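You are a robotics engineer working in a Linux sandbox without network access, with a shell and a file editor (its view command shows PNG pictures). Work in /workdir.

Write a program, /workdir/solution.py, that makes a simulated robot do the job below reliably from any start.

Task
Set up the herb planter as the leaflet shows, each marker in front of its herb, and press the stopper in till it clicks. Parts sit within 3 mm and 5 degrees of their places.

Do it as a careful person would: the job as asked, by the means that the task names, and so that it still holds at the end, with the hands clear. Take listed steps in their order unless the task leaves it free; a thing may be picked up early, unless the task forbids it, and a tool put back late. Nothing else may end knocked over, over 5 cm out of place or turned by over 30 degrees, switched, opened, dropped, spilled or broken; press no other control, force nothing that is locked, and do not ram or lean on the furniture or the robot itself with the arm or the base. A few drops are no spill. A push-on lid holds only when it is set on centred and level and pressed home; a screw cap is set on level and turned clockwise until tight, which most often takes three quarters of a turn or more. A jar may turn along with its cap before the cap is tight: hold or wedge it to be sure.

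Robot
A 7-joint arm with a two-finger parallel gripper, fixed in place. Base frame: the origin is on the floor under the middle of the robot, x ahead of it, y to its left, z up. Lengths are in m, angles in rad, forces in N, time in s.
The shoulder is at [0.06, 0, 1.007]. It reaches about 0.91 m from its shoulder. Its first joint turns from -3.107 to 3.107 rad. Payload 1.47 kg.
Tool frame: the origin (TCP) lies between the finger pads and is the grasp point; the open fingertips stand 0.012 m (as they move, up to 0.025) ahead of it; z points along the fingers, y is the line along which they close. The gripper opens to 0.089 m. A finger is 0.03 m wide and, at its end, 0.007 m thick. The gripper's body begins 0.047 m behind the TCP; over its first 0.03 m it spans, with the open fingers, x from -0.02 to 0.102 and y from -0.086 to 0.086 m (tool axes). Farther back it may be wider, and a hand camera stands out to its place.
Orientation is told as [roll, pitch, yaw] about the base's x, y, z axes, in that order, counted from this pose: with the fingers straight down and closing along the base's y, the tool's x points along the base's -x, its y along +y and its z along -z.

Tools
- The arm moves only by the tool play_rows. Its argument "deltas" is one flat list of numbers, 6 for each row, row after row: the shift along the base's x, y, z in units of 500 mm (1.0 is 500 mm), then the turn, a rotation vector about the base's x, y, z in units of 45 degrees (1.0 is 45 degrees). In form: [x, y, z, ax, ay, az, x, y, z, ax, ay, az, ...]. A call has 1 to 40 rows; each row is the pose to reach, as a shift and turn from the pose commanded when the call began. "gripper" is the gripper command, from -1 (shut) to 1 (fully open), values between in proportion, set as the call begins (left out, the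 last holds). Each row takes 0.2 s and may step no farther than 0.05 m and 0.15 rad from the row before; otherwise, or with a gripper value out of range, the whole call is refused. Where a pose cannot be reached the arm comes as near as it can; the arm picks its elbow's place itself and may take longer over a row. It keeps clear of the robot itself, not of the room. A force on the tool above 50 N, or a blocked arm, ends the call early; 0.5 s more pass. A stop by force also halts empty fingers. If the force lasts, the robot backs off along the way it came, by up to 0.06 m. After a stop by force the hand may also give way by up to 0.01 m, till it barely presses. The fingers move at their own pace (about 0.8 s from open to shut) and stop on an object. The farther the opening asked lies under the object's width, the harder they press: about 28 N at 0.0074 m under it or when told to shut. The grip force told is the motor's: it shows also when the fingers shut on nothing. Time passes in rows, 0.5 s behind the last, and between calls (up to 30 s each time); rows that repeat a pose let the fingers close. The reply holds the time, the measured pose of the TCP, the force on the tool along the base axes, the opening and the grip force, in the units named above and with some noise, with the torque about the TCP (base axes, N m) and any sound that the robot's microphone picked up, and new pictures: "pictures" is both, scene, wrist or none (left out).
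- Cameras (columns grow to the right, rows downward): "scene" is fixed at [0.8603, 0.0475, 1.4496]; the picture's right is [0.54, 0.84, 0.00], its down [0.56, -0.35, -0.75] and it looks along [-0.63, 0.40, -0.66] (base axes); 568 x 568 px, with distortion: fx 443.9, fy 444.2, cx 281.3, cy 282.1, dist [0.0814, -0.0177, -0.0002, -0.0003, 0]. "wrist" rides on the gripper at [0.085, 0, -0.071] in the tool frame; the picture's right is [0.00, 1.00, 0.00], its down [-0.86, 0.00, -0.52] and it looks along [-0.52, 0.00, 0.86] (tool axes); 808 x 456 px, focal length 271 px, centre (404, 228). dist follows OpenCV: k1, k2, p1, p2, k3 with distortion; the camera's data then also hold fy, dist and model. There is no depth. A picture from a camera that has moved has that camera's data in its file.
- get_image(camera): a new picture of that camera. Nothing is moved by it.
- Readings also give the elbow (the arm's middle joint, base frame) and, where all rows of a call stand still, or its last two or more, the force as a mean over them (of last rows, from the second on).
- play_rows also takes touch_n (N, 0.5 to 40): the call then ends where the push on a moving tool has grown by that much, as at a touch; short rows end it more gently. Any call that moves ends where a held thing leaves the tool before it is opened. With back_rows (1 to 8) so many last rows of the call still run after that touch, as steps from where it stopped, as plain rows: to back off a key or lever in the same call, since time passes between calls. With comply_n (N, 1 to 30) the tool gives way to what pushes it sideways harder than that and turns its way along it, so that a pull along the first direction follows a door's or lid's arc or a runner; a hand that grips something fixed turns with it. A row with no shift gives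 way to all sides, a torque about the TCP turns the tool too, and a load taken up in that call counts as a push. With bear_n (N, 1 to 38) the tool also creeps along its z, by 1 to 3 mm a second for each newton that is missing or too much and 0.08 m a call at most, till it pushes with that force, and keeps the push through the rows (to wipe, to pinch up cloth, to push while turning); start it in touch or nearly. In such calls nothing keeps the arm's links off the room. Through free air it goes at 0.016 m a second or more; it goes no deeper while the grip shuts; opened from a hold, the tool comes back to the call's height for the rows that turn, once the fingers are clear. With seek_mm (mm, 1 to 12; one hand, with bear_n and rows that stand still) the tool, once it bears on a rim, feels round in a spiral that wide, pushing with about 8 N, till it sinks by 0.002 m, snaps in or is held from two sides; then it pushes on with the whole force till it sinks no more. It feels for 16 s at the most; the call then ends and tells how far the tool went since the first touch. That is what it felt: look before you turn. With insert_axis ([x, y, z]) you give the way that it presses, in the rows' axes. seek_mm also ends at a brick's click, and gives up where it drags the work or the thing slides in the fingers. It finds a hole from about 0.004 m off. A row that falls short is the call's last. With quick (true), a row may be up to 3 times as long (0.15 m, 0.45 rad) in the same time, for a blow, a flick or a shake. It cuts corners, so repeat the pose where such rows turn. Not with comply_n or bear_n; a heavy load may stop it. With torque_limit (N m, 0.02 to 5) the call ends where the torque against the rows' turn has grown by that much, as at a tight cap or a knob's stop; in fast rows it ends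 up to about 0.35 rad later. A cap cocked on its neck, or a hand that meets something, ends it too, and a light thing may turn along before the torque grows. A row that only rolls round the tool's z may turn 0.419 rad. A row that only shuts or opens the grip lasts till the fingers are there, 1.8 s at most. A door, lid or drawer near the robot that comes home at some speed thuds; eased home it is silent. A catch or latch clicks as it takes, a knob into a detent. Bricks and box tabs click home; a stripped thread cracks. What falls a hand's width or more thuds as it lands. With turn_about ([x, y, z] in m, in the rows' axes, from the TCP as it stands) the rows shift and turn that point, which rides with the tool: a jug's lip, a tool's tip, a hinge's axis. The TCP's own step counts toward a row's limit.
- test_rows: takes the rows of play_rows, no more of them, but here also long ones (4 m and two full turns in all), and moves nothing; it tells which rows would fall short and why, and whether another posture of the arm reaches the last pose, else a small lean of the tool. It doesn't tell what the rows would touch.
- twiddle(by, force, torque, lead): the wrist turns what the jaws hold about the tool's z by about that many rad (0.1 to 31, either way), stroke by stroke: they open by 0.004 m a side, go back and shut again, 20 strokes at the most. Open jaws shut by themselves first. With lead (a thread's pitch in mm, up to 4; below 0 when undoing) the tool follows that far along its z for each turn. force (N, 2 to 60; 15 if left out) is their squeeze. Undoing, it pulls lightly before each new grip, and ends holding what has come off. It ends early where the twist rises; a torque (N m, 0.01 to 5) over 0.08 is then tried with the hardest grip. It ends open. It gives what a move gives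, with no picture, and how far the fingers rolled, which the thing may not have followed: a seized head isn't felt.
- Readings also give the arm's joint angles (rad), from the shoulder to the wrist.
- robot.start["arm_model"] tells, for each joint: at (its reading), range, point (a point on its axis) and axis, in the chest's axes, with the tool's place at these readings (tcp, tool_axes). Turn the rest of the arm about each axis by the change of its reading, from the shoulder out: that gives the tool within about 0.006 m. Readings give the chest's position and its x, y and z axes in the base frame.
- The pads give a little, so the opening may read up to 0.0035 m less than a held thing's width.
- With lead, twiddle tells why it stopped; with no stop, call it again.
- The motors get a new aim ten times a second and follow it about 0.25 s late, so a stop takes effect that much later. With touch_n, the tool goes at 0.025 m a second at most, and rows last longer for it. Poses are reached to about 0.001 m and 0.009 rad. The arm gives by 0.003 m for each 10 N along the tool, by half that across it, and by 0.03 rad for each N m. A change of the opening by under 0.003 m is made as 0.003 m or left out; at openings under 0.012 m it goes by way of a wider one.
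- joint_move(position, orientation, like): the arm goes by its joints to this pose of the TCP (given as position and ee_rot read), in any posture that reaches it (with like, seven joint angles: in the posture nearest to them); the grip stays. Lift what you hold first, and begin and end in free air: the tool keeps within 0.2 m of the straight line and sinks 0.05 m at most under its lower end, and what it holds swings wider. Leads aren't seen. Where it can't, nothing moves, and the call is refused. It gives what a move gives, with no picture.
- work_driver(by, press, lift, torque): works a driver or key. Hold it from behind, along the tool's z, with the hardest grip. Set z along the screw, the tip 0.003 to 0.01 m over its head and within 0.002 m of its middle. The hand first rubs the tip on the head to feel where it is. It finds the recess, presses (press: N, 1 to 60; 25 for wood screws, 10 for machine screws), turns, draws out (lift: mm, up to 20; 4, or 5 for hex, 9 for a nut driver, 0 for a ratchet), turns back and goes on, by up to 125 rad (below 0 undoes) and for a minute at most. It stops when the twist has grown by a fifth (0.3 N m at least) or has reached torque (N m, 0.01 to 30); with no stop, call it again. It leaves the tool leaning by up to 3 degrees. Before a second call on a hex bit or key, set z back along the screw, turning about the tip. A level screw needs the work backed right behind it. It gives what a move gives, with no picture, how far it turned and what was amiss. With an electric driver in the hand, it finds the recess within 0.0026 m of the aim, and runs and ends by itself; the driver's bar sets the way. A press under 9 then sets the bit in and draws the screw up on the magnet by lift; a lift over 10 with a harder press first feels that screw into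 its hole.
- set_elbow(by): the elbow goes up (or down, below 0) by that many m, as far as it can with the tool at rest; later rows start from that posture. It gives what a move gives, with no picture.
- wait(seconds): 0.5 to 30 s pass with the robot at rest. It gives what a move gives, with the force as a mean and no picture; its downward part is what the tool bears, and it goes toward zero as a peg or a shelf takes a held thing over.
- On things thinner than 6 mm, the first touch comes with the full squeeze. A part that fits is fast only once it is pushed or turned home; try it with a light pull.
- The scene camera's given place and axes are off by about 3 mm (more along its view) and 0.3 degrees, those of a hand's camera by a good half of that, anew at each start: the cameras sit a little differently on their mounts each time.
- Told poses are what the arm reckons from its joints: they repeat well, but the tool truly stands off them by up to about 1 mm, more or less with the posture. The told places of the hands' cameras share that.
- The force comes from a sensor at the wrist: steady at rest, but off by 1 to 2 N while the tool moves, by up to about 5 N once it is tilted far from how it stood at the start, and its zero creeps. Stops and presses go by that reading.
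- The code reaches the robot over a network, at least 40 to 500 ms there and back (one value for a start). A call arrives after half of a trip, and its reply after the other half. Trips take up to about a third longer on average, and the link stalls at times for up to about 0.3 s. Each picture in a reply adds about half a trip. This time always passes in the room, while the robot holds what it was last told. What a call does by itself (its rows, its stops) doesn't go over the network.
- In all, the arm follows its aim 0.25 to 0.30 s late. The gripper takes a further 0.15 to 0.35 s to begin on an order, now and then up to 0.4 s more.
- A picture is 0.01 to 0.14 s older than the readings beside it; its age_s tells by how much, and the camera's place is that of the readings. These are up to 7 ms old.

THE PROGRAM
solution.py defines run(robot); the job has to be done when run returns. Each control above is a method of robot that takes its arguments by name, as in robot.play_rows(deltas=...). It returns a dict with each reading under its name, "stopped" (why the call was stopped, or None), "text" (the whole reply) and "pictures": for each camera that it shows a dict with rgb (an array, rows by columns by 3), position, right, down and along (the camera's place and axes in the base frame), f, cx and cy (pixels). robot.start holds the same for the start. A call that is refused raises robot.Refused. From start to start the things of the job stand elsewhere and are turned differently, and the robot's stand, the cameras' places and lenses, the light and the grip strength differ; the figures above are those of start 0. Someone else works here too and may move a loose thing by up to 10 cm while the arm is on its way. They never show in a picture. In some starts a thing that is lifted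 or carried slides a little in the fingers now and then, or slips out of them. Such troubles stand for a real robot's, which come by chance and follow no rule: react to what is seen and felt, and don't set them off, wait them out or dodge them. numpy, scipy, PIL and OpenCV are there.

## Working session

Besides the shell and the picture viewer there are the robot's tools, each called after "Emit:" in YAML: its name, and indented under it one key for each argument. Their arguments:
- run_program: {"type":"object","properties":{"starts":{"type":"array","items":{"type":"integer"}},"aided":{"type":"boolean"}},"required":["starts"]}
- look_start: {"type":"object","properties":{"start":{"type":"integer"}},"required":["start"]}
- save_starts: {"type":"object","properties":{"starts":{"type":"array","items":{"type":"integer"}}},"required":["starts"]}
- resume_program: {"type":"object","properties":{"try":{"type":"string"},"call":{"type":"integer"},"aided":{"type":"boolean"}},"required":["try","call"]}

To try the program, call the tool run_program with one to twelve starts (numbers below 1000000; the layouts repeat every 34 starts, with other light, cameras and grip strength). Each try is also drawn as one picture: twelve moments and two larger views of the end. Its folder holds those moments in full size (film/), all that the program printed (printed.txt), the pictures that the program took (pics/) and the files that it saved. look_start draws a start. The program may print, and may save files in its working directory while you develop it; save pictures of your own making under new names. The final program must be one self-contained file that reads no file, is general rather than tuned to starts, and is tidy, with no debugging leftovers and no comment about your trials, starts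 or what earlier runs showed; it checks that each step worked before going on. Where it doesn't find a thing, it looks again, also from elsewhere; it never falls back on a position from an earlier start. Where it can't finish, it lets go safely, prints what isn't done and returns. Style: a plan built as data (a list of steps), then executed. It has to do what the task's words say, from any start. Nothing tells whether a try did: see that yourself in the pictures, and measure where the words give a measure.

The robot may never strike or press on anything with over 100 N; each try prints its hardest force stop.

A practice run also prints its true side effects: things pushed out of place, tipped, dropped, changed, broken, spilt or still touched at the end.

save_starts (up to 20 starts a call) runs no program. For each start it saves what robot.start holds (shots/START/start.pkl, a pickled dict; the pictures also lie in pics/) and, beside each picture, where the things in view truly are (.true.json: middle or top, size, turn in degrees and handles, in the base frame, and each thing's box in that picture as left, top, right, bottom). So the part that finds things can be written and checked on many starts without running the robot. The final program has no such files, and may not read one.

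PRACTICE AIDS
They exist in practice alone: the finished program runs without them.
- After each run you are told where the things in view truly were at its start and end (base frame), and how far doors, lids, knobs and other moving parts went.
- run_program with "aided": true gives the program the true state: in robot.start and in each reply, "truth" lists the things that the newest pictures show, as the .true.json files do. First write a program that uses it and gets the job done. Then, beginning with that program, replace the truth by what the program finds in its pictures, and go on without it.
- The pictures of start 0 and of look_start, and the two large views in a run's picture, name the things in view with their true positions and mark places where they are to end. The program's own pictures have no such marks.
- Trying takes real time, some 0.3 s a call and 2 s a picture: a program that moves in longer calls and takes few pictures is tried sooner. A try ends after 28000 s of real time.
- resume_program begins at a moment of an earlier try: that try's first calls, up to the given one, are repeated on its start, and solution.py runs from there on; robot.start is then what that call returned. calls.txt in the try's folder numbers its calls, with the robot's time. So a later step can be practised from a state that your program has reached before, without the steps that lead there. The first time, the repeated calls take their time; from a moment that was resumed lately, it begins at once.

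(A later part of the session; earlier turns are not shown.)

```bash
cd /workdir; cat src/c_vision.py
```

```text
# ---------------------------------------------------------------- pictures
# Colours are boxes in (log R/G, log B/G, log brightness), all counted from the table's own colour.

COLOURS = {
    'table': ((-0.09, 0.07), (-0.07, 0.10), (-1.2, 1.0)),
    'green': ((-0.10, 0.11), (-0.34, -0.13), (-1.0, 1.2)),
    'white': ((0.10, 0.25), (-0.25, -0.08), (0.2, 3.0)),
    'paper': ((0.08, 0.28), (-0.28, -0.07), (-0.6, 3.0)),
    'pale': ((0.09, 0.33), (-0.25, -0.07), (-0.5, 3.0)),
    'grey': ((0.05, 0.19), (-0.14, -0.02), (-1.1, 0.6)),
    'black': ((0.00, 0.22), (-0.16, 0.03), (-4.0, -0.3)),
    'shade': ((-1.0, 1.0), (-1.0, 1.0), (-4.0, -1.2)),
    'dim': ((-0.1, 0.3), (-0.25, 0.1), (-4.0, -0.65)),
    'brown': ((0.18, 0.48), (-0.42, -0.14), (-2.4, -0.25)),
    'red': ((0.50, 2.00), (-0.35, 0.15), (-1.5, 0.6)),
    'orange': ((0.50, 1.10), (-1.30, -0.42), (-1.2, 0.8)),
    'blue': ((-0.40, 0.03), (0.13, 0.60), (-1.4, 0.5)),
    'purple': ((0.30, 0.80), (0.06, 0.60), (-1.2, 0.6)),
    'yellow': ((0.15, 0.50), (-1.60, -0.68), (-1.4, 0.8)),
    'dark leaves': ((-0.25, 0.04), (-0.55, -0.13), (-1.8, -0.1)),
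    'purple leaves': ((0.30, 0.85), (-0.02, 0.45), (-2.0, -0.2)),
    'golden leaves': ((0.00, 0.22), (-1.20, -0.40), (-1.4, 0.6)),
}
GAMMA = 2.2


def log_colours(rgb):
    logs = np.log(cv2.GaussianBlur(rgb.astype(np.float32), (0, 0), 0.9) + 6)
    return np.stack([logs[..., 0] - logs[..., 1], logs[..., 2] - logs[..., 1], logs.mean(2)], -1)


def table_tint(rgb):
    """The table's colour in an overview: it is the bluest large area."""
    pixels = log_colours(rgb)[::4, ::4].reshape(-1, 3)
    pixels = pixels[pixels[:, 2] > 3.7]
    blueness = pixels[:, 1] - pixels[:, 0]
    return np.median(pixels[blueness > np.percentile(blueness, 95) - 0.1], 0)


def camera_pose(picture):
    axes = np.transpose([picture[name] for name in ('right', 'down', 'along')])
    return pose(picture['position'], Rotation.from_matrix(axes).as_rotvec())


class View:
    """One picture, with its camera and the solids that stand in front of the scene."""

    def __init__(self, picture, tint, screens=()):
        self.lens = picture
        self.told = self.camera = camera_pose(picture)
        self.screens = list(screens)
        self.image = cv2.GaussianBlur(picture['rgb'].astype(np.float32) ** GAMMA, (0, 0), 0.7)
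        self.size = np.array(self.image.shape[1::-1])
        self.colours = log_colours(picture['rgb']) - tint.astype(np.float32)
        table = norm(self.colours[::4, ::4, :2]) < 0.06
        if table.mean() > 0.03:
            self.colours[..., 2] -= np.median(self.colours[::4, ::4, 2][table])
        self.masks = {}

    @property
    def eye(self):
        return self.camera[:3, 3]

    def mask(self, colour):
        if colour not in self.masks:
            low, high = np.transpose(COLOURS[colour])
            self.masks[colour] = cv2.inRange(self.colours, low, high) > 0
        return self.masks[colour]

    def project(self, points, camera=None):
        camera = self.camera if camera is None else camera
        local = (points - camera[:3, 3]) @ camera[:3, :3]
        xy = local[..., :2] / np.maximum(local[..., 2:], 1e-4)
        lens = self.lens
        if 'dist' in lens:
            square = np.minimum((xy ** 2).sum(-1, keepdims=True), 2.0)
            xy = xy * (1 + square * (lens['dist'][0] + square * lens['dist'][1]))
        return xy * (lens['f'], lens.get('fy', lens['f'])) + (lens['cx'], lens['cy'])

    def framed(self, pixels, margin=1):
        return ((pixels > margin) & (pixels < self.size - 1 - margin)).all(-1)

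    def sees(self, points, others=(), margin=0.0015):
        return self.framed(self.project(points), 4) & unhidden(self.eye, points, [*self.screens, *others], margin)

    def shows(self, points, colour):
        """For each point: whether it has this colour, and whether it is in the picture at all."""
        pixels = self.project(points)
        u, v = np.moveaxis(np.clip(pixels + 0.5, 0, self.size - 1).astype(int), -1, 0)
        return self.mask(colour)[v, u], self.framed(pixels) & self.open[v, u]

    @property
    def open(self):
        """The pixels that no screen covers."""
        if 'open' not in self.masks:
            mask = np.ones(self.image.shape[:2], np.uint8)
            for solid in self.screens:
                pixels = self.project(solid.surface(0.02))
                cv2.fillConvexPoly(mask, cv2.convexHull(np.clip(pixels, -3e4, 3e4).astype(np.int32)), 0)
            self.masks['open'] = mask > 0
        return self.masks['open']

    def edge_offsets(self, pixels, normals, reach, shading):
        """How far along each normal the clearest edge lies (pixels), and how clear it is."""
        steps = np.arange(-reach - 1, reach + 1.01, 0.25)
        lines = pixels[:, None] + steps[:, None] * normals[:, None]
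        beside = normals[:, None, ::-1] * (-1, 1)
        values = sum(cv2.remap(self.image, (lines + k * beside).astype(np.float32), None, cv2.INTER_LINEAR)
                     for k in (-1.2, 0, 1.2)) / 3
        change, level = values[:, 4:] - values[:, :-4], values[:, 2:-2] + 1
        hue = level.mean(1, keepdims=True) / norm(level.mean(1))[:, None, None]
        bright = (change * hue).sum(-1)
        strength = np.hypot(shading * bright, 2.5 * norm(change - bright[..., None] * hue))
        clarity = strength / (GAMMA * norm(level) * (1 + 40 / norm(level ** (1 / GAMMA))))
        before, here, after = strength[:, :-2], strength[:, 1:-1], strength[:, 2:]
        peaks = np.where((here >= before) & (here > after), clarity[:, 1:-1], 0)
        steps = steps[3:-3]
        best = np.arange(len(pixels)), np.argmax(peaks * (1 - 0.5 * (steps / steps[-1]) ** 2), 1)
        bend = np.minimum(before - 2 * here + after, -1e-9)[best]
        return steps[best[1]] + np.clip(0.125 * (before - after)[best] / bend, -0.2, 0.2), peaks[best]


# ---------------------------------------------------------------- finding parts by colour

def colour_scores(views, model, attitude, places, probe, others=(), samples=70, doubt=0.15):
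    """How well the model, in this attitude at each of these places, matches the colours (1 at best)."""
    rows = model.outline[::1 + len(model.outline) // (8 * samples)]
    point, first, second = (rows[:, k:k + 3] @ attitude[:3, :3].T for k in (0, 6, 9))
    out = (first + second) / norm(first + second)[:, None]
    total, weight = np.zeros(len(places)), np.zeros(len(places))
    for view in views:
        towards = view.eye - places
        front = [towards @ n.T > (n * point).sum(1) for n in (first, second)]
        rim = front[0] ^ front[1]
        used = np.flatnonzero(rim.any(0))
        if not len(used):
            continue
        used = used[::1 + len(used) // samples]
        groups = [(point[used] - probe * out[used], model.colour, True, rim[:, used]),
                  (point[used] + probe * out[used], model.colour, False, rim[:, used])]
        if not model.hollow or lean_of(attitude) < 0.3:
            groups += [(spots @ attitude[:3, :3].T, colour, wanted, np.ones((1, len(spots)), bool))
                       for spots, colour, wanted in model.spots]
        score, cover = 1.0, 1.0
        for points, colour, wanted, counted in groups:
            found, seen = view.shows(places[:, None] + points, colour)
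            seen = seen & counted
            score = score * ((found == wanted) & seen).sum(1) / np.maximum(seen.sum(1), 1)
            cover = np.minimum(cover, seen.sum(1) / np.maximum(counted.sum(1), 1))
        trust = cover ** 3 * (towards[:, 2] / norm(towards)) ** 2 / norm(towards)
        trust *= unhidden(view.eye, places + attitude[:3, :3] @ model.anchor, others)
        total += trust * score
        weight += trust
    return total / (weight + doubt)


def grid(centre, radius, step):
    """Level places around a centre."""
    steps = np.arange(-np.ceil(radius / step), np.ceil(radius / step) + 1) * step
    offsets = np.stack(np.meshgrid(steps, steps, [0.0]), -1).reshape(-1, 3)
    return centre + offsets[norm(offsets) <= radius + step / 2]


def distinct(matches, spacing=0.03):
    """The matches (score, pose), best first, without those that lie close to a better one."""
    kept = []
    for score, T in sorted(matches, key=by_score, reverse=True):
        if all(apart(T, other) > spacing for _, other in kept):
            kept.append((score, T))
    return kept


def coloured(views, model, points, others, share):
    """Those of the points that are in sight and have the part's colour in more than this share of the views."""
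    votes = np.sum([(found & seen, seen) for found, seen in (view.shows(points, model.colour) for view in views)], 0)
    points = points[votes[0] > share * votes[1]]
    return points[np.any([unhidden(view.eye, points, others) for view in views], 0)]


def search(views, model, rest, centre, radius, count=1, others=()):
    """The best matches (score, pose) of a part that rests like `rest`, within a radius of centre."""
    size = norm(model.outline[:, :3] @ rest[:2, :3].T).max()
    symmetry = model.symmetry if lean_of(rest) < 0.1 else 1
    step = 1.5 * model.probe
    turns = int(np.ceil(2 * np.pi / symmetry * size / (1.5 * step))) if symmetry else 1
    stride = 2 * np.pi / max(symmetry, 1) / turns
    anchor = apply(rest, model.anchor)
    seeds = grid(np.array([centre[0], centre[1], anchor[2]]), radius + norm(anchor[:2] - rest[:2, 3]), step)
    seeds = coloured(views, model, seeds, others, 0.3)
    matches = []
    for angle in np.arange(turns) * stride if len(seeds) else ():
        attitude = yawed(angle) @ rest
        places = seeds - attitude[:3, :3] @ model.anchor
        if len(places) > 300:
            places = places[np.argsort(-colour_scores(views, model, attitude, places, model.probe, (), 12))[:200]]
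        scores = colour_scores(views, model, attitude, places, model.probe, others)
        for _ in range(count + 1):
            best = scores.argmax()
            matches.append((scores[best], places[best], angle))
            scores = np.where(norm(places - places[best]) < 0.03, -1, scores)
    refined = []
    for score, place, angle in sorted(matches, key=by_score, reverse=True)[:4 * count + 4]:
        for scale in (0.5, 0.25):
            places = grid(place, 2 * scale * step, scale * step)
            angles = angle + stride * scale * np.array((-1, 0, 1) if symmetry else (0,))
            scores = np.array([colour_scores(views, model, yawed(a) @ rest, places, model.probe * (0.5 + scale), others)
                               for a in angles])
            a, p = np.unravel_index(scores.argmax(), scores.shape)
            score, place, angle = scores[a, p], places[p], angles[a]
        T = yawed(angle) @ rest
        T[:3, 3] = place
        refined.append((score, T))
    return distinct(refined)[:count]


def has_colours(views, model, T, others):
    """Whether the part's telling colour shows where it should, as far as that place is in sight."""
    points, colour = next((spot[:2] for spot in model.spots if spot[2]), ([model.anchor], model.colour))
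    points = apply(T, points)
    shown = np.concatenate([view.shows(points, colour)[0][view.sees(points, others, 0)] for view in views])
    return len(shown) > 0 and shown.mean() > 0.25


def socket_contrast(view, planter):
    """How much brighter the float socket's rim is than its inside, or None where it is out of sight."""
    contrasts = []
    for centre in grid(np.array([*FLOAT_HOLE, 0.0175]), 0.002, 0.001):
        rings = apply(planter, [centre + spokes(32) * radius for radius in (0.0135, 0.0100)])
        if view.sees(rings, placed(PLANTER.solids[:4], planter), 0).mean() < 0.95:
            return None
        light = cv2.remap(view.colours[..., 2], view.project(rings).astype(np.float32), None, cv2.INTER_LINEAR)
        contrasts.append((light[0] - light[1]).mean())
    return max(contrasts)


# ---------------------------------------------------------------- fitting edges

def facing_edges(eye, model, T):
    """Points and directions of the edges that a part shows to this eye."""
    rows = model.edges
    point = apply(T, rows[:, :3])
    along, first, second = (rows[:, k:k + 3] @ T[:3, :3].T for k in (3, 6, 9))
    front = [((eye - point) * n).sum(1) > 0 for n in (first, second)]
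    shown = (front[0] ^ front[1]) | (front[0] & front[1] & (rows[:, 12] > 0))
    for solid in placed(model.solids, T):
        shown[shown] = ~solid.hides(eye, point[shown], 0.001) | (solid.distance(point[shown]) < 0.001)
    return point[shown], along[shown]


def measure_edges(view, model, T, others, reach):
    """Edge points, the normals of their images, where the picture has them, and how clearly."""
    point, along = facing_edges(view.eye, model, T)
    seen = view.sees(point, others)
    point, along = point[seen], along[seen]
    if not len(point):
        return point, np.zeros((0, 2)), np.zeros((0, 2)), np.zeros(0)
    pixels = view.project(point)
    tangent = view.project(point + 1e-4 * along) - pixels
    normals = tangent[:, ::-1] * (1, -1) / (norm(tangent)[:, None] + 1e-12)
    offsets, strength = view.edge_offsets(pixels, normals, reach, model.shading)
    return point, normals, pixels + offsets[:, None] * normals, np.clip(strength / 0.02 - 0.7, 0, 1)


@dataclass
class Fit:
    pose: np.ndarray
    quality: float       # the share of the expected edge points that the pictures bear out
    points: int
    mount: np.ndarray    # correction of the camera's place on the hand


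LEVEL = (0.01, 0.01, 0, 0, 0, 0.1)
FREE = (0.01, 0.01, 0.01, 0.3, 0.3, 0.3)
FIXED = (0,) * 6
FEW_POINTS = 12                  # with fewer in sight, a fit tells little
WIDE = (6, 4, 2.5, 2, 2)         # how far edges are sought in each round of a fit, in pixels


def fit(views, model, start, freedom=LEVEL, frame=None, others=(), reaches=WIDE, mount=FIXED):
    """Fits the model's edges to the views.

    freedom holds the expected shifts and turns from `start` along the axes of `frame` (level, if left
    out), and mount those of the camera.
    """
    frame = pose(start[:3, 3]) if frame is None else frame
    spread = np.array([*freedom, *mount])
    free = np.flatnonzero(spread)
    local = inverse(frame) @ start
    x = np.zeros(12)

    def unpack(x):
        return frame @ pose(x[:3], x[3:6]) @ local, pose(x[6:9], x[9:])

    def errors(x, data):
        T, shift = unpack(x)
        return np.concatenate([((view.project(apply(T, point), camera @ shift) - found) * normals).sum(1)
                               for view, camera, (point, normals, found, _) in zip(views, cameras, data)])

    cameras = [view.camera for view in views]
    for reach in reaches:
        T, shift = unpack(x)
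        data = []
        for view, camera in zip(views, cameras):
            view.camera = camera @ shift
            point, *rest = measure_edges(view, model, T, others, reach)
            view.camera = camera
            data.append((apply(inverse(T), point), *rest))
        clear = np.concatenate([d[3] for d in data])
        error = errors(x, data)
        slopes = np.transpose([(errors(x + 1e-5 * np.eye(12)[k], data) - error) / 1e-5 for k in free])
        step = np.zeros(len(free))
        for _ in range(8 if len(free) else 0):
            weight = clear / (1 + ((error + slopes @ step) / (0.2 * reach + 0.1)) ** 2)
            step = -np.linalg.solve(slopes.T * weight @ slopes + np.diag(spread[free] ** -2),
                                    slopes.T @ (weight * error) + x[free] / spread[free] ** 2)
        x[free] += step
    T, shift = unpack(x)
    tolerance = np.concatenate([0.5 + 0.0003 * view.lens['f'] / norm(apply(T, d[0]) - view.eye) for view, d in zip(views, data)])
    quality = (clear * (np.abs(errors(x, data)) < tolerance)).sum() / max(len(clear), 1)
    return Fit(T, quality, len(clear), shift)


def equivalent(model, T, like):
    """Of the poses in which the part looks the same as in T, the one nearest to `like`."""
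    relative = inverse(T) @ like
    spin = np.arctan2(relative[1, 0] - relative[0, 1], relative[0, 0] + relative[1, 1])
    if model.symmetry:
        spin = np.round(spin * model.symmetry / (2 * np.pi)) * 2 * np.pi / model.symmetry
    return T @ yawed(spin)


def likeness_of(views, model, T):
    return colour_scores(views, model, T, T[None, :3, 3], model.probe, doubt=1e-6)[0] / model.likeness


def recognise(views, model, guess, radius, others=(), freedom=LEVEL):
    """The fit of a part that rests like its guessed pose and within a radius of it, or None."""
    def in_place(seen):
        return apart(seen.pose, guess) < 0.0025

    def merit(seen):
        return seen.quality * min(seen.points / max(fits[0].points, 1), 1) + 0.12 * in_place(seen)

    fits = [fit(views, model, guess, freedom, others=others, reaches=reaches) for reaches in ((2.5, 2, 2), WIDE)]
    best = max(fits, key=merit)
    if best.quality > 0.75 and best.points >= 24:
        return best
    if best.points < FEW_POINTS and has_colours(views, model, guess, others):
        return replace(best, pose=guess)
    matches = search(views, model, guess, guess[:3, 3], radius, 2, others)
    starts = [equivalent(model, T, guess) for score, T in matches if score > 0.5 * model.likeness]
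    fits += [fit(views, model, pose(shift) @ T, freedom, others=others)
             for T in starts for shift in grid(np.zeros(3), 1.5 * model.probe, 1.5 * model.probe)]
    return max((seen for seen in fits if seen.quality > 0.5 and seen.points >= FEW_POINTS
                and (in_place(seen) or likeness_of(views, model, seen.pose) > 0.7)), key=merit, default=None)


def attitudes(model):
    """Turns that cover all the ways that a part can lie."""
    def spread(angle):
        return np.linspace(0, angle, int(angle / step) + 1, endpoint=False)

    step = np.clip(2.5 * model.probe / model.size, 0.16, 0.3)
    for tilt in np.linspace(0, model.tipping, 2 * round(model.tipping / 2 / step) + 1):
        for way in spread(2 * np.pi * np.sin(tilt)) / max(np.sin(tilt), 1e-6):
            for spin in spread(model.symmetry and 2 * np.pi / model.symmetry):
                yield yawed(way) @ pose(turn=(tilt, 0, 0)) @ yawed(spin)


def identify(views, model, anchor, others):
    """The fit of a part in any attitude whose anchor is near this point, or None.  Needs views from several sides."""
    step, radius = 1.5 * model.probe, max(0.03, 0.3 * model.size)
    seeds = np.vstack([grid(anchor + rise * UP, radius, step) for rise in np.arange(-radius, radius, step)])
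    seeds = coloured(views, model, seeds, others, 0.6)
    body, matches, fits = np.vstack([solid.surface(0.006) for solid in model.solids]), [], []
    for attitude in attitudes(model):
        places = seeds - attitude[:3, :3] @ model.anchor
        places = places[places[:, 2] + (body @ attitude[2, :3]).min() > TABLE_Z - step]
        if len(places):
            scores = colour_scores(views, model, attitude, places, model.probe, samples=20)
            matches.append((scores.max(), pose(places[scores.argmax()]) @ attitude))
    for _, T in sorted(matches, key=by_score, reverse=True)[:30]:
        seen = fit(views, model, T, FREE, pose(apply(T, body.mean(0))), others, (9, *WIDE))
        likeness, points = likeness_of(views, model, seen.pose), apply(seen.pose, body)
        height = points[:, 2].min() - TABLE_Z
        supported = height > -0.006 and min(height, gaps(points, others).min()) < 0.006
        if supported and seen.quality > 0.5 and seen.points >= 30 and likeness > 0.5:
            fits.append((seen.quality + 0.1 * likeness + 30 * min(height, 0), seen))
    return max(fits, key=by_score, default=(0, None))[1]
```

```bash
cd /workdir; cat src/d_arm.py src/e_plan.py
```

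```text
# ---------------------------------------------------------------- the hand and the arm

CAMERA = pose((0.085, 0, -0.0705)) @ pitched(-np.arcsin(0.5166)) @ yawed(np.pi / 2)
WRIST = pose((0, 0, -0.25))
DOWN = pitched(np.pi)
FULL_OPENING = 0.089
SHOULDER = np.array([0.06, 0.0])
HIGHEST = TABLE_Z + 0.37         # for the TCP
ROBOT_SOLIDS = [cylinder(0.075, 0.6, 1.1, *SHOULDER), cylinder(0.035, 0.6, 1.8, -0.10, 0.17)]


class Trouble(Exception):
    """Something did not go as it should; the step may be tried again."""


def fingertip(opening):
    """How far the fingertips stand ahead of the TCP."""
    return np.interp(opening, (0, 0.0175, 0.031, 0.045, 0.058, 0.071, 0.089),
                     (0.0245, 0.0254, 0.025, 0.0237, 0.0216, 0.0185, 0.0124))


def finger_solids(opening):
    """The fingers, their links and the palm, in the tool frame."""
    tip, solids = fingertip(opening), [box(0.042, 0.09, -0.075, -0.047)]
    for thickness, near, far in ((0.0075, 0, 0.018), (0.013, 0.018, 0.039), (0.021, 0.039, 0.052),
                                 (0.032, 0.052, 0.061), (0.046, 0.061, 0.085)):
        solids += [box(0.031, thickness, tip - far, tip - near, y=side * (opening + thickness) / 2) for side in (-1, 1)]
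    return solids


@lru_cache(None)
def hand_points(opening):
    """Points on the whole hand, with its camera and the wrist, in the tool frame."""
    body = [box(0.042, 0.06, -0.105, -0.052, x=0.083), box(0.08, 0.024, -0.15, -0.08, x=0.045),
            box(0.07, 0.115, -0.12, -0.065), cylinder(0.05, -0.30, -0.12)]
    return np.vstack([s.surface(0.008) for s in finger_solids(opening)] + [s.surface(0.022) for s in body])


def in_sight(tool, points, solids):
    """The share of the points that the hand's camera would see from this pose."""
    camera = tool @ CAMERA
    local = apply(inverse(camera), points)
    framed = (np.abs(local[:, :2]) < local[:, 2:] * (1.4, 0.8)).all(1)
    return (framed & unhidden(camera[:3, 3], points, solids)).mean()


def polar(tool):
    """Radius, bearing, height, wrist twist and lean (three numbers) of a tool pose."""
    x, y = tool[:2, 3] - SHOULDER
    bearing, heading = np.arctan2(y, x), heading_of(tool)
    lean = turn_of(yawed(-heading) @ tool @ DOWN)
    return np.array([np.hypot(x, y), bearing, tool[2, 3], wrap(bearing - heading - np.pi), *lean])


def from_polar(radius, bearing, height, twist, *lean):
    place = (*(SHOULDER + radius * np.array([np.cos(bearing), np.sin(bearing)])), height)
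    return pose(place, (0, 0, bearing - twist - np.pi)) @ pose(turn=lean or (0, 0, 0)) @ DOWN


def lengths(line, shift, turn):
    """How far along a line of poses in polar form each one lies, in steps of this shift or turn."""
    d = np.diff(line, axis=0)
    shifts = np.hypot(norm(d[:, [0, 2]]), d[:, 1] * np.maximum(line[1:, 0], line[:-1, 0]))
    turns = np.maximum(np.abs(d[:, 1] - d[:, 3]) + norm(d[:, 4:]), np.abs(d[:, 3]))
    return np.r_[0, np.cumsum(np.maximum(shifts / shift, turns / turn))]


def curves(start, end):
    """Lines of poses from start to end (in polar form): the direct one, and others that swing in or out."""
    middle = (start + end) / 2
    bends = [[middle]] + [[np.r_[radius, way[1], middle[2:]]] for radius in (0.40, 0.48, 0.56, 0.64)
                          for way in (start, middle, end)]
    bends += [[np.r_[radius, way[1:4], 0, 0, 0] for way in (start, end)] for radius in (0.34, 0.46)]
    for bend in bends:
        ways = np.array([start, *bend, end])
        yield BPoly(ways[:, None], (0, 1))(np.linspace(0, 1, int(lengths(ways, 0.015, 0.1)[-1]) + 2))


class Relief:
    """The height of the tallest thing over each place of the table, with all things widened by a margin."""
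    CELL, COUNT = 0.005, 500

    def __init__(self, solids, margin):
        heights = np.full((self.COUNT, self.COUNT), TABLE_Z, np.float32)
        for points in (solid.surface(0.007) for solid in solids):
            np.maximum.at(heights, self.cells(points), points[:, 2])
        size = 2 * round(margin / self.CELL) + 1
        self.heights = cv2.dilate(heights, cv2.getStructuringElement(cv2.MORPH_ELLIPSE, (size, size)))

    def cells(self, points):
        return tuple(np.clip(points[:, :2] / self.CELL + self.COUNT / 2, 0, self.COUNT - 1).astype(int).T)

    def lift(self, points, clearance, floor):
        """By how much these points must rise to stay clear of everything and above the floor."""
        return (np.maximum(self.heights[self.cells(points)] + clearance, floor) - points[:, 2]).max()


class Chain:
    """The arm's kinematics, with the elbow kept up."""
    MOVING = [0, 1, 3, 4, 5, 6]

    def __init__(self, start):
        model, chest = start['arm_model'], np.array(start['chest position'])
        self.rest = np.array(model['at'])
        self.points = np.array(model['point']) + chest
        self.axes = np.array(model['axis']) / norm(model['axis'])[:, None]
        self.tool = pose(model['tcp'] + chest, Rotation.from_matrix(np.transpose(model['tool_axes'])).as_rotvec())

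    def forward(self, joints):
        """The tool's pose, and the point and the axis of each joint."""
        turns = Rotation.from_rotvec(self.axes * (joints - self.rest)[:, None]).as_matrix()
        T, points, axes = np.eye(4), [], []
        for point, axis, turn in zip(self.points, self.axes, turns):
            points.append(T[:3, :3] @ point + T[:3, 3])
            axes.append(T[:3, :3] @ axis)
            T[:3, :3] = T[:3, :3] @ turn
            T[:3, 3] = points[-1] - T[:3, :3] @ point
        return T @ self.tool, np.array(points), np.array(axes)

    def solve(self, tool):
        _, bearing, _, twist, *_ = polar(tool)
        joints = np.array([bearing, 0.3, 0, 1.7, 0, 1.1, twist])
        for _ in range(25):
            now, points, axes = self.forward(joints)
            error = np.r_[tool[:3, 3] - now[:3, 3], 0.3 * turn_of(tool @ inverse(now))]
            if norm(error) < 5e-4:
                return joints
            slopes = np.hstack([np.cross(axes, now[:3, 3] - points), 0.3 * axes])[self.MOVING]
            step = np.linalg.solve(slopes @ slopes.T + 1e-4 * np.eye(6), slopes @ error)
            joints[self.MOVING] += step * min(1, 0.5 / np.abs(step).max())
        return None

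    def strain(self, tool):
        """0 for an easy pose, up to about 1 near a limit of the arm, infinite beyond."""
        radius = polar(tool @ WRIST)[0]
        joints = self.solve(tool) if radius > 0.5 else self.rest
        if joints is None:
            return np.inf
        loads = np.maximum([(0.95 - joints[3]) / 0.33, (0.26 - radius) / 0.1, (abs(polar(tool)[3]) - 2.1) / 0.85], 0)
        return (loads ** 2).sum() if loads.max() < 1 else np.inf


class Arm:
    """The robot's controls, in terms of tool poses."""

    def __init__(self, robot):
        self.robot = robot
        self.chain = Chain(robot.start)
        self.bias = np.zeros(3)
        self.clicked = False
        self.take(robot.start)

    def take(self, reply):
        """Notes a reply's readings.  Positions are kept in step with the place told for the hand's camera."""
        self.tool = pose(reply['position'], Rotation.from_euler('xyz', reply['ee_rot']).as_rotvec()) @ DOWN
        picture = (reply.get('pictures') or {}).get('wrist')
        if picture:
            seen = camera_pose(picture) @ inverse(CAMERA)
            self.bias = seen[:3, 3] - self.tool[:3, 3]
            self.tool[:3, :3] = seen[:3, :3]
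        self.tool[:3, 3] += self.bias
        self.opening = reply['gripper_width']
        self.joints = reply['joint angles']
        self.clicked |= 'snap' in reply.get('text', '')
        return reply

    def call(self, control, **arguments):
        try:
            return self.take(control(**arguments))
        except self.robot.Refused as refusal:
            raise Trouble(f'a move was refused: {refusal}') from None

    @staticmethod
    def check(reply):
        if reply['stopped']:
            raise Trouble(f'a move was stopped: {reply["stopped"]}')

    def play(self, start, poses, **options):
        rows = [np.r_[(T - start)[:3, 3] / 0.5, turn_of(T @ inverse(start)) / (np.pi / 4)] for T in poses]
        return self.call(self.robot.play_rows, deltas=np.concatenate(rows).tolist(), **options)

    def hold(self, rows=1, **options):
        return self.play(self.tool, [self.tool] * rows, **options)

    def set_opening(self, opening):
        self.hold(2, gripper=float(np.clip(2 * opening / FULL_OPENING - 1, -1, 1)))

    def follow(self, legs, pace=1.0):
        """Moves along these lines of poses (in polar form), easing into and out of each."""
        poses = [self.tool]
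        for leg in map(np.array, legs):
            along = lengths(leg, 0.046 * pace, 0.135 * pace)
            if along[-1] > 0.004:
                rows = np.arange(np.ceil(along[-1]) + 2)
                marks = np.cumsum(np.minimum(np.minimum(rows + 1, len(rows) - rows), 3))
                ways = [np.interp(marks / marks[-1] * along[-1], along, column) for column in leg.T]
                poses += [from_polar(*way) for way in zip(*ways)]
        count = min(int(20 / pace), 40)
        for first in range(0, len(poses) - 1, count):
            self.check(self.play(poses[first], poses[first + 1:first + 1 + count]))
        if apart(self.tool, poses[-1]) > 0.008 or norm(turn_of(self.tool @ inverse(poses[-1]))) > 0.06:
            raise Trouble('the arm fell short of its aim')

    def move(self, tool, pace=1.0):
        self.follow([[polar(self.tool), polar(tool)]], pace)

    def rise(self, height, step=0.012):
        """Goes straight up, gently at first."""
        shares = np.linspace(0, 1, int(np.ceil(2 * height / step)) + 2)[1:] ** 2
        self.check(self.play(self.tool, [raised(self.tool, height * s) for s in shares]))

    def lower(self, depth, force, step=0.002):
        """Goes straight down, slowly at the end, until that depth or a touch with that force."""
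        depths = [depth]
        while depths[0] > step:
            depths.insert(0, max(depths[0] - step * min(1 + 0.25 * max(len(depths) - 3, 0), 4), 1e-4))
        return self.play(self.tool, [raised(self.tool, -d) for d in depths[-40:]], touch_n=force)

    def push(self, force):
        """Presses straight down, slowly, up to that force."""
        self.play(self.tool, [raised(self.tool, -0.0012 * row) for row in range(1, 33)], touch_n=force)

    def unwind(self, tool):
        """Goes to a pose in free air by the joints, into the posture with the elbow up."""
        angles = Rotation.from_matrix((tool @ DOWN)[:3, :3]).as_euler('xyz')
        self.call(self.robot.joint_move, position=tool[:3, 3].tolist(), orientation=angles.tolist(),
                  like=self.chain.solve(tool).tolist())

    def straighten(self):
        """Brings the arm back to its usual posture, if the elbow has swung aside or the wrist has flipped."""
        if abs(self.joints[2]) > 0.7 or abs(self.joints[4]) > 2.4 or self.joints[5] < 0:
            now = polar(self.tool)
            with suppress(Trouble):
                self.follow([[now, np.r_[now[:2], max(now[2], TABLE_Z + 0.2), now[3:]],
                              np.r_[np.clip(now[0], 0.35, 0.5), now[1], HIGHEST - 0.04, now[3:]]]])
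            for radius, twist in ((0.5, np.clip(now[3], -2, 2)), (0.55, 0), (0.42, 0)):
                with suppress(Trouble):
                    return self.unwind(from_polar(radius, now[1], HIGHEST, twist))

    def route(self, goal, points, solids, floor, low):
        """The legs of a way to the goal that keeps these points of the tool clear of the solids and above a floor.

        A low way keeps as near to the table as it can, and goes round the things on it rather than over them.
        """
        start, end = polar(self.tool), polar(goal)
        for margin, clearance in ((0.02, 0.028), (0.01, 0.012)):
            relief, ways = Relief(solids, margin), []
            for line in curves(start, end):
                needed = line[:, 2] + [relief.lift(apply(from_polar(*way), points), clearance, floor) for way in line]
                line[:, 2] = min(start[2], end[2]) if low else line[:, 2]
                along = lengths(line, 1, 6)
                line[:, 2] = np.maximum(line[:, 2], (needed - 1.5 * np.abs(along - along[:, None])).max(1))
                inwards = max(min(start[0], end[0]) - line[:, 0].min(), 0)
                cost = np.diff(along) @ (line[1:, 2] - TABLE_Z) + 0.1 * np.ptp(line[:, 2]) + 0.3 * inwards
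                ways.append((cost, line))
            for _, line in sorted(ways, key=by_score):
                if line[:, 2].max() < max(HIGHEST, start[2] + 0.01) and all(
                        self.chain.strain(from_polar(*way)) < np.inf for way in line[:0:-4]):
                    return [[start, line[0]], line, [line[-1], end]]
        raise Trouble('there is no clear way for the hand')


# ---------------------------------------------------------------- the plan

TILTS = tuple(np.radians([*range(-48, 49, 6), -90, 90]))
SMALL_TILTS = tuple(np.radians(range(-18, 19, 6)))


@dataclass
class Grip:
    """Where the pads take a part, in the part's frame."""
    width: float                 # of the part between the pads
    low: float                   # the pads may touch it between these heights
    high: float
    at: tuple = (0, 0)
    turn: float = 0.0            # 0: the fingers close along the part's y
    breadth: float = 0.0         # of the faces that the pads touch
    cost: float = 0.0
    flipped: bool = False        # the hand comes from the part's underside, and heights count downwards
    tilts: tuple = TILTS

    def holds(self):
        """Costs and poses of the part in the tool frame, with the tool leaning about the line that it closes along.

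        A part that lies on its side needs a strong lean, and pads that reach only a little past its middle.
        """
        frame, tip = pose((*self.at, 0), (0, 0, self.turn)) @ pitched(np.pi * self.flipped), fingertip(self.width)
        face = box(self.breadth + 1e-6, 1e-6, self.low, self.high).at(frame).surface(0.001)
        for tilt in self.tilts:
            sin, cos = abs(np.sin(tilt)), np.cos(tilt)
            shifts = [(0, 0)]
            if 0.3 < sin < 0.8:
                shifts += [(-0.009, 0), (-0.009, -0.009 * sin / cos)]
            if sin > 0.6:
                shifts += [(0.012 * sin + 0.015 * cos - past, deeper) for past in (0.012, 0.006, 0.002)
                           for deeper in (0, 0.006)]
            for aside, deeper in shifts:
                pads = pose((np.sign(tilt) * aside, 0, self.low - deeper + 0.012 * cos + 0.015 * sin), (0, tilt, 0))
                held = inverse(frame @ pads @ DOWN @ pose((0, 0, 0.012 - tip)))
                x, _, z = apply(held, face).T
                covered = face[(np.abs(x) < 0.0145) & (z < tip - 0.0005), 2]
                if len(covered) and np.ptp(covered) > 0.0055:
                    yield self.cost + 2.5 * abs(tilt) + 100 * (abs(aside) + max(deeper, 0)) + 0.5 * bool(aside), held


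@dataclass
class Step:
    """A part and its seat, in the planter's frame: x towards the filler, y towards the deck's tab."""
    name: str
    model: Model
    seat: tuple
    depth: float                 # how far the part goes into its hole
    play: float                  # its room to each side in there
    grips: list
    rest: float = 0.0            # its height over the table as it comes
    hover: float = 0.0           # the height over the seat where it is lined up, if that is well above its hole
    host: str = None             # the earlier part that has its hole, if that part has play itself
    snaps: bool = False


HERBS = [('rosemary', 'dark leaves', 'blue'), ('basil', 'purple leaves', 'purple'), ('thyme', 'golden leaves', 'yellow')]
DECK_GRIPS = [grip for turn in (0, np.pi) for grip in (
    Grip(0.008, 0.016, 0.034, TAB, turn),
    Grip(0.0326, 0.004, 0.013, (0.010, 0.012), turn + np.pi / 2, cost=8, tilts=(0,)))]       # through two of its holes
CUP_GRIPS = [Grip(0.055, 0.040, 0.052), Grip(0.046, -0.024, -0.004, flipped=True)]
SEEDLING_GRIPS = [Grip(0.036, 0.042, 0.058), Grip(0.036, 0.049, 0.058, cost=1.5)]
MARKER_GRIPS = [Grip(0.040, 0.018, 0.036, turn=np.pi / 2, breadth=0.006), Grip(0.007, 0.018, 0.036, cost=1.0),
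                Grip(0.007, 0.022, 0.036, cost=1.5), Grip(0.007, 0.025, 0.036, cost=2.0)]
NECK_GRIPS = [Grip(0.034, 0.012, 0.024), Grip(0.034, -0.023, -0.010, flipped=True)]
STOPPER_GRIPS = [Grip(0.032, 0.008, 0.017), Grip(0.032, -0.017, -0.006, flipped=True)]

PLAN = [
    Step('float', FLOAT, (*FLOAT_HOLE, 0.0045), 0.013, 0.0012, [Grip(0.006, 0.064, 0.088)]),
    Step('deck', DECK, (0, 0, 0.058), 0.007, 0.0016, DECK_GRIPS, hover=0.033),
    *[Step(f'{herb} cup', CUP, (*hole, 0.031), 0.040, 0.002, CUP_GRIPS)
      for (herb, _, _), hole in zip(HERBS, CUP_HOLES)],
    *[Step(f'{herb} seedling', seedling(leaves), (*hole, 0.035), 0.048, 0.0024, SEEDLING_GRIPS)
      for (herb, leaves, _), hole in zip(HERBS, CUP_HOLES)],
    *[Step(f'{herb} marker', marker(colour), (*slot, 0.057), 0.014, 0.0008, MARKER_GRIPS, rest=0.004)
      for (herb, _, colour), slot in zip(HERBS, MARKER_SLOTS)],
    Step('filler neck', NECK, (*FILLER_HOLE, 0.061), 0.010, 0.0009, NECK_GRIPS),
    Step('stopper', STOPPER, (*FILLER_HOLE, 0.080), 0.006, 0.0009, STOPPER_GRIPS, host='filler neck', snaps=True),
]
STEPS = {step.name: step for step in PLAN}
```

```bash
cd /workdir; sed -n 1,345p src/f_job.py
```

```text
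# ---------------------------------------------------------------- looking around

CLEAR_Z = TABLE_Z + 0.117        # above the tallest loose part
CARRY_Z = TABLE_Z + 0.045        # for the underside of a load
DECK_Z = TABLE_Z + 0.071
DECK_FIT = (0.01, 0.01, 0.0005, 0.002, 0.002, 0.1)
MOUNT_ERROR = (0.002, 0.002, 0.004, 0.005, 0.005, 0.005)
SURVEY = np.radians([(34, 90), (10, 90), (-14, 90), (14, -90), (-10, -90), (-34, -90)])      # bearings and twists


def survey_poses(bearing, radius=0.52):
    return [from_polar(radius, bearing + offset, TABLE_Z + 0.32, twist) for offset, twist in SURVEY]


def levelled(T, height):
    return pose((*T[:2, 3], height), (0, 0, heading_of(T)))


def resting(model, tilt, support):
    """A pose of the part, tipped by this angle, on a surface at this height."""
    attitude = pose(turn=(tilt, 0, 0))
    return raised(attitude, support - extent(placed(model.solids, attitude))[0])


class Bench:
    """What is known of the things on the table, and the ways to learn more."""

    def __init__(self, robot):
        self.arm = Arm(robot)
        self.mount = np.eye(4)
        self.tint = table_tint(robot.start['pictures']['wrist']['rgb'])
        self.planter = None
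        self.leaflet = None
        self.loose = {}          # name: pose
        self.lost = {}           # name: the place where it was last known to be
        self.holders = {}        # name: solid
        self.overview = []       # the views of the first survey
        self.vacated = []        # the solids of the parts, as they stood before they were taken
        self.fitted = {}         # name: pose in the planter's frame
        self.load = None         # the step whose part is in the fingers
        self.held = None         # that part's pose in the tool frame

    def solids(self, without=()):
        """Everything that stands in the way, but for the named things."""
        solids = ROBOT_SOLIDS + list(self.holders.values())
        poses = dict(self.loose)
        if self.leaflet is not None:
            solids += placed(LEAFLET.solids, self.leaflet)
        if self.planter is not None:
            poses.update({name: self.planter @ T for name, T in self.fitted.items()})
            solids += [] if 'planter' in without else placed(PLANTER.solids, self.planter)
        for name in sorted(poses.keys() - set(without)):
            solids += placed(STEPS[name].model.solids, poses[name])
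        return solids

    def load_solids(self, tool):
        return placed(self.load.model.solids, tool @ self.held) if self.load else []

    def moving_points(self):
        """Points on the hand and on what it holds, in the tool frame."""
        return np.vstack([hand_points(round(self.arm.opening, 3))]
                         + [solid.surface(0.012) for solid in self.load_solids(np.eye(4))])

    def travel(self, goal):
        """Goes to a pose: briskly over the tops of the parts when empty, slowly and low with a load."""
        floor, pace = (CARRY_Z, 0.5) if self.load else (CLEAR_Z, 1.0)
        if not self.load:
            self.arm.straighten()
        self.arm.follow(self.arm.route(goal, self.moving_points(), self.solids(), floor, bool(self.load)), pace)

    def view_of(self, picture):
        tool = camera_pose(picture) @ inverse(CAMERA)
        view = View(picture, self.tint, placed(finger_solids(self.arm.opening), tool))
        view.camera = view.told @ self.mount
        return view

    def picture(self):
        return self.arm.hold(pictures='wrist')['pictures']['wrist']

    def look(self):
        return self.view_of(self.picture())

    def aside(self, point):
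        """How far along the table a point lies from the planter.  Beyond the parts there may be a wall."""
        return abs(apply(yawed(-polar(self.planter)[1]), point - (*SHOULDER, 0))[1])

    def look_at(self, points, height, without=(), tried=()):
        """Takes a picture from where these points show best, and from elsewhere than the views already tried."""
        points = points[::1 + len(points) // 60]
        solids, body, now = self.solids(), self.moving_points(), polar(self.arm.tool)
        lean = now[4:] if self.load else (0, 0, 0)
        screens = finger_solids(self.arm.opening) + self.load_solids(np.eye(4))
        others = [solid for solid in self.solids(without) if solid.distance(points).min() < 0.15]
        limit, choices = max(self.aside(points.mean(0)), 0.33), []
        for place in grid(points.mean(0), 0.13, 0.065):
            radius, bearing = polar(pose(place))[:2]
            for twist in np.radians(range(-120, 121, 30)):
                tool = from_polar(np.clip(radius, 0.30, 0.64), bearing, TABLE_Z + height, twist, *lean)
                eye = (tool @ CAMERA)[:3, 3]
                if max(self.aside(eye), self.aside(tool[:3, 3])) > limit + 0.01:
                    continue
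                cost = norm(eye - points).mean() + 0.02 * abs(twist - now[3])
                cost += sum(np.exp(-norm(eye - view.eye) / 0.08) for view in tried)
                choices.append((cost - in_sight(tool, points, placed(screens, tool) + others), tool))
        for _, tool in sorted(choices, key=by_score):
            if gaps(apply(tool, body), solids).min() > 0.02 and self.arm.chain.strain(tool) < 1:
                self.travel(tool)
                return self.look()
        raise Trouble('there is no place to look from')

    def look_around(self, centre, radius, height, count):
        """Views of a stretch of the table from several sides."""
        views = []
        for _ in range(count):
            views.append(self.look_at(grid(centre, radius, radius / 3), height, tried=views))
        return views

    def sweep(self, poses):
        """Views of the whole table from these poses."""
        pictures = []
        for tool in poses:
            self.travel(tool)
            pictures.append(self.picture())
        self.tint = np.median([table_tint(picture['rgb']) for picture in pictures], 0)
        return [self.view_of(picture) for picture in pictures]

    def spot(self, views, model, centre, radius, rest=0.0):
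        """The rough pose of an upright thing that looks like this model and is not yet known, or None."""
        matches = search(views, model, pose((0, 0, TABLE_Z + rest)), centre, radius, 1, self.solids())
        return next((T for score, T in matches if score > model.likeness), None)

    def note(self, step, T):
        self.loose[step.name] = T
        if step.rest and lean_of(T) < 0.1 and abs(T[2, 3] - TABLE_Z - step.rest) < 0.002:
            self.holders[step.name] = HOLDER.at(T)

    def survey(self):
        """Looks over the whole table, and notes where everything stands."""
        views = [View(picture, table_tint(picture['rgb'])) for picture in self.arm.robot.start['pictures'].values()]
        glimpse = self.spot(views, PLANTER, (0.3, 0.1), 0.8)
        bearing = polar(self.arm.tool if glimpse is None else glimpse)[1]
        self.arm.unwind(survey_poses(bearing)[0])
        for radius in (0.52, 0.42):
            self.take_stock(self.sweep(survey_poses(bearing, radius)))
            if self.leaflet is not None and len(self.loose) == len(PLAN):
                return
            bearing = bearing if self.planter is None else polar(self.planter)[1]
        if self.planter is None:
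            raise Trouble('the planter is nowhere to be seen')

    def take_stock(self, views):
        """Adds the things that these views show to those already known."""
        self.overview += views
        if self.planter is None:
            self.planter = self.spot(views, PLANTER, (0.3, 0.1), 0.8)
        if self.planter is None:
            return
        centre = self.planter[:3, 3]
        if self.leaflet is None:
            radius, bearing = polar(self.planter)[:2]
            T = self.spot(views, LEAFLET, from_polar(radius + 0.22, bearing, TABLE_Z, 0)[:3, 3], 0.28)
            if T is not None:
                self.leaflet = fit(views, LEAFLET, T, (0.03, 0.03, 0, 0, 0, 0.1), reaches=(12, 8, 5, 3)).pose
        for step in PLAN:
            T = None if step.name in self.loose else self.spot(views, step.model, centre, 0.7, step.rest)
            if T is not None:
                self.note(step, T)

    def calibrate(self):
        """Finds how the camera truly sits on the hand, by viewing the deck from all sides."""
        self.find(STEPS['deck'])
        radius, bearing = polar(self.loose['deck'])[:2]
        views = []
        for twist in np.array((2.3, 0.8, -0.8, -2.3)) * np.sign(polar(self.arm.tool)[3]):
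            self.travel(from_polar(np.clip(radius, 0.34, 0.55), bearing, TABLE_Z + 0.19, twist) @ pose((0.025, 0, 0)))
            views.append(self.look())
        seen = recognise(views[-1:], DECK, self.loose['deck'], 0.13, freedom=(0.01, 0.01, 0.003, 0.005, 0.005, 0.1))
        if not seen:
            self.lose('deck')
            raise Trouble('the deck is not where it was')
        self.loose['deck'] = levelled(seen.pose, TABLE_Z)
        seen = fit(views, DECK, self.loose['deck'], (0.01, 0.01, 0, 0.001, 0.001, 0.1),
                   reaches=(9, 6, 4, 2.5, 2, 2), mount=MOUNT_ERROR)
        if seen.quality < 0.85:
            raise Trouble('the views of the deck do not agree')
        self.mount = self.mount @ seen.mount
        self.loose['deck'] = levelled(seen.pose, TABLE_Z)

    def lose(self, name):
        self.lost[name] = self.loose.pop(name)[:3, 3]

    def find(self, step):
        """Makes sure that a part's place is known, looking farther and farther afield."""
        if step.name in self.loose:
            return
        centre = np.array([*self.lost.get(step.name, self.planter[:3, 3])[:2], TABLE_Z + 0.03])
        bearing = polar(self.planter)[1]
        if step.name in self.lost and self.pick_out(step, self.look_around(centre, 0.13, 0.22, 3), centre, 0.22):
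            return
        for radius in (0.52, 0.40):
            if self.pick_out(step, self.sweep(survey_poses(bearing, radius)), centre, 0.8):
                return
        raise Trouble(f'the {step.name} is nowhere to be seen')

    def pick_out(self, step, views, centre, radius):
        """Looks closely at the best matches for a part in these views; whether one of them is that part."""
        model, matches, fits = step.model, [], []
        for tilt in (0,) if model is DECK else (0, np.pi / 2):
            table = resting(model, tilt, TABLE_Z + (0 if tilt else step.rest))
            matches += search(views, model, table, centre, radius, 2, self.solids())
            matches += search(views, model, resting(model, tilt, DECK_Z), self.planter[:3, 3], 0.14, 1, self.solids())
        for score, T in distinct(matches)[:3]:
            if score > 0.25 * model.likeness and all(seen.quality < 0.65 for seen in fits):
                anchor = apply(T, model.anchor)
                close = self.look_around(anchor, max(model.size, 0.03), anchor[2] - TABLE_Z + 0.13, 3)
                fits += filter(None, [identify(close, model, anchor, self.solids())])
        if fits:
            T = max(fits, key=lambda seen: seen.quality).pose
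            self.note(step, levelled(T, T[2, 3]) if lean_of(T) < 0.05 else T)
        return bool(fits)

    def track_planter(self, view, radius=0.13):
        """Updates the planter's pose from a picture, by its deck once that is on; whether it was seen."""
        others = self.solids(['planter', 'deck']) + self.load_solids(self.arm.tool)
        if 'deck' in self.fitted:
            deck = self.fitted['deck']
            seen = recognise([view], DECK, levelled(self.planter, TABLE_Z) @ deck, radius, others, DECK_FIT)
        else:
            deck = np.eye(4)
            seen = recognise([view], PLANTER, self.planter, radius, others)
        if seen:
            self.planter = seen.pose @ inverse(deck)
        return seen is not None

    def view_planter(self, height=0.22):
        """Looks at the planter, from one place after another, until it is seen."""
        views = []
        for attempt in range(4):
            rim = PLANTER.outline[PLANTER.outline[:, 2] > 0.03, :3] + 0.008 * UP
            views.append(self.look_at(apply(self.planter, rim), height + 0.04 * attempt, tried=views))
            if self.track_planter(views[-1], 0.13 * (1 + attempt)):
                return views[-1]
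        raise Trouble('the planter is nowhere to be seen')

    def orient_planter(self):
        """Finds out which end of the planter has the float's socket."""
        views = []
        for _ in range(4):
            ends = [self.planter @ yawed(turn) for turn in (0, np.pi)]
            rims = np.vstack([apply(T, spokes(12) * 0.02 + (*FLOAT_HOLE, 0.02)) for T in ends])
            views.append(self.look_at(rims, 0.19, tried=views))
            view = views[-1] if self.track_planter(views[-1]) else self.view_planter()
            for turn in (0, np.pi):
                if (socket_contrast(view, self.planter @ yawed(turn)) or 0) > 0.16:
                    self.planter = self.planter @ yawed(turn)
                    return
        raise Trouble("the planter's socket is not to be seen")

    def inspect(self, step, views):
        """Whether these views show a part properly in its seat; notes how it truly sits."""
        seat = pose(step.seat) @ yawed(heading_of(self.fitted[step.name]))
        others = self.solids([step.name])
        seen = fit(views, step.model, self.planter @ seat, (step.play, step.play, 0.002, 0.02, 0.02, 0.03), others=others)
        found = inverse(self.planter) @ seen.pose
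        error = inverse(seat) @ found
        if (seen.quality < 0.55 or seen.points < 10 or not has_colours(views, step.model, seen.pose, others)
                or norm(error[:2, 3]) > step.play + 0.0015 or abs(error[2, 3]) > 0.0025 or lean_of(error) > 0.07):
            return False
        if step.model is not DECK:
            self.fitted[step.name] = found
        return True

    def confirm(self, step, views):
        """Whether a part is in its seat, by these views or by further ones."""
        views = list(views)
        top = step.model.edges[:, :3][step.model.edges[:, 2] + step.seat[2] > min(0.07, step.seat[2] + 0.015)]
        for _ in range(3):
            if views and self.inspect(step, views):
                return True
            points = apply(self.planter @ self.fitted[step.name], top)
            views.append(self.look_at(points, 0.17, [step.name], views))
            self.track_planter(views[-1])
        return self.inspect(step, views)


# ---------------------------------------------------------------- choosing how to hold a part

MAX_LEAN = np.radians(55)
SPARES = ((0.020, 0.0), (0.010, 1.0))    # by how much the fingers stand wider on their way down, and its cost
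LET_GO = 0.009                           # by how much they open to let a part go
NO_WAY = (np.inf, None)


def spins(model):
    count = model.symmetry or 24
    return [yawed(2 * np.pi * k / count) for k in range(count)]


def short_by(step, held, opening):
    """How far above its seat a part is when the fingertips come down beside its hole."""
    lowest = apply(inverse(held), [(x, 0, fingertip(opening)) for x in (-0.015, 0.015)])[:, 2].min()
    return max(step.depth - lowest, 0)


def blindness(model, held, opening):
    """A cost for a hold in which the camera sees few of the part's edges."""
    eye = CAMERA[:3, 3]
    count = unhidden(eye, facing_edges(eye, model, held)[0], finger_solids(opening), 0.0015).sum()
    return 3 * max(1 - count / (2 * FEW_POINTS), 0)


class Planner(Bench):
    """Weighs the ways to take a part and to put it down.  Each choice comes as (cost, pose of the part)."""

    def __init__(self, robot):
        super().__init__(robot)
        self.failed = []         # tool poses at which something went wrong

    def best_of(self, step, choices, held, opening, watched):
        """The choice that leaves the hand most room, suits the arm and lets the camera see the watched points."""
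        solids, hand, rough = self.solids([step.name]), hand_points(round(opening, 3)), []
        for cost, part in choices:
            tool = part @ inverse(held)
            if -tool[2, 2] < np.cos(MAX_LEAN):
                continue
            points = apply(tool, hand)
            room = gaps(points, solids) if points[:, 2].min() > TABLE_Z + 0.001 else np.zeros(1)
            if room.min() > 0.0005:
                cost += 3 * (np.maximum(1 - room / 0.016, 0) ** 2).sum()
                cost += 2 * (1 - in_sight(raised(tool, 0.04), watched, solids))
                alike = np.array([T[:3, 1] @ tool[:3, 1] for T in self.failed if apart(T, tool) < 0.05])
                rough.append((cost + (alike ** 8 * (3 + alike)).sum(), part, tool))
        best = NO_WAY
        for cost, part, tool in sorted(rough, key=by_score):
            if cost < best[0]:
                lifted = raised(tool, max(CLEAR_Z - part[2, 3], 0.02))
                best = min(best, (cost + max(map(self.arm.chain.strain, (tool, lifted))), part), key=by_score)
        return best

    def best_pick(self, step, held, opening):
        """The part where it is, spun as suits the hand."""
        part = self.loose[step.name]
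        watched = apply(part, step.model.outline[::8, :3]) + 0.003 * UP
```

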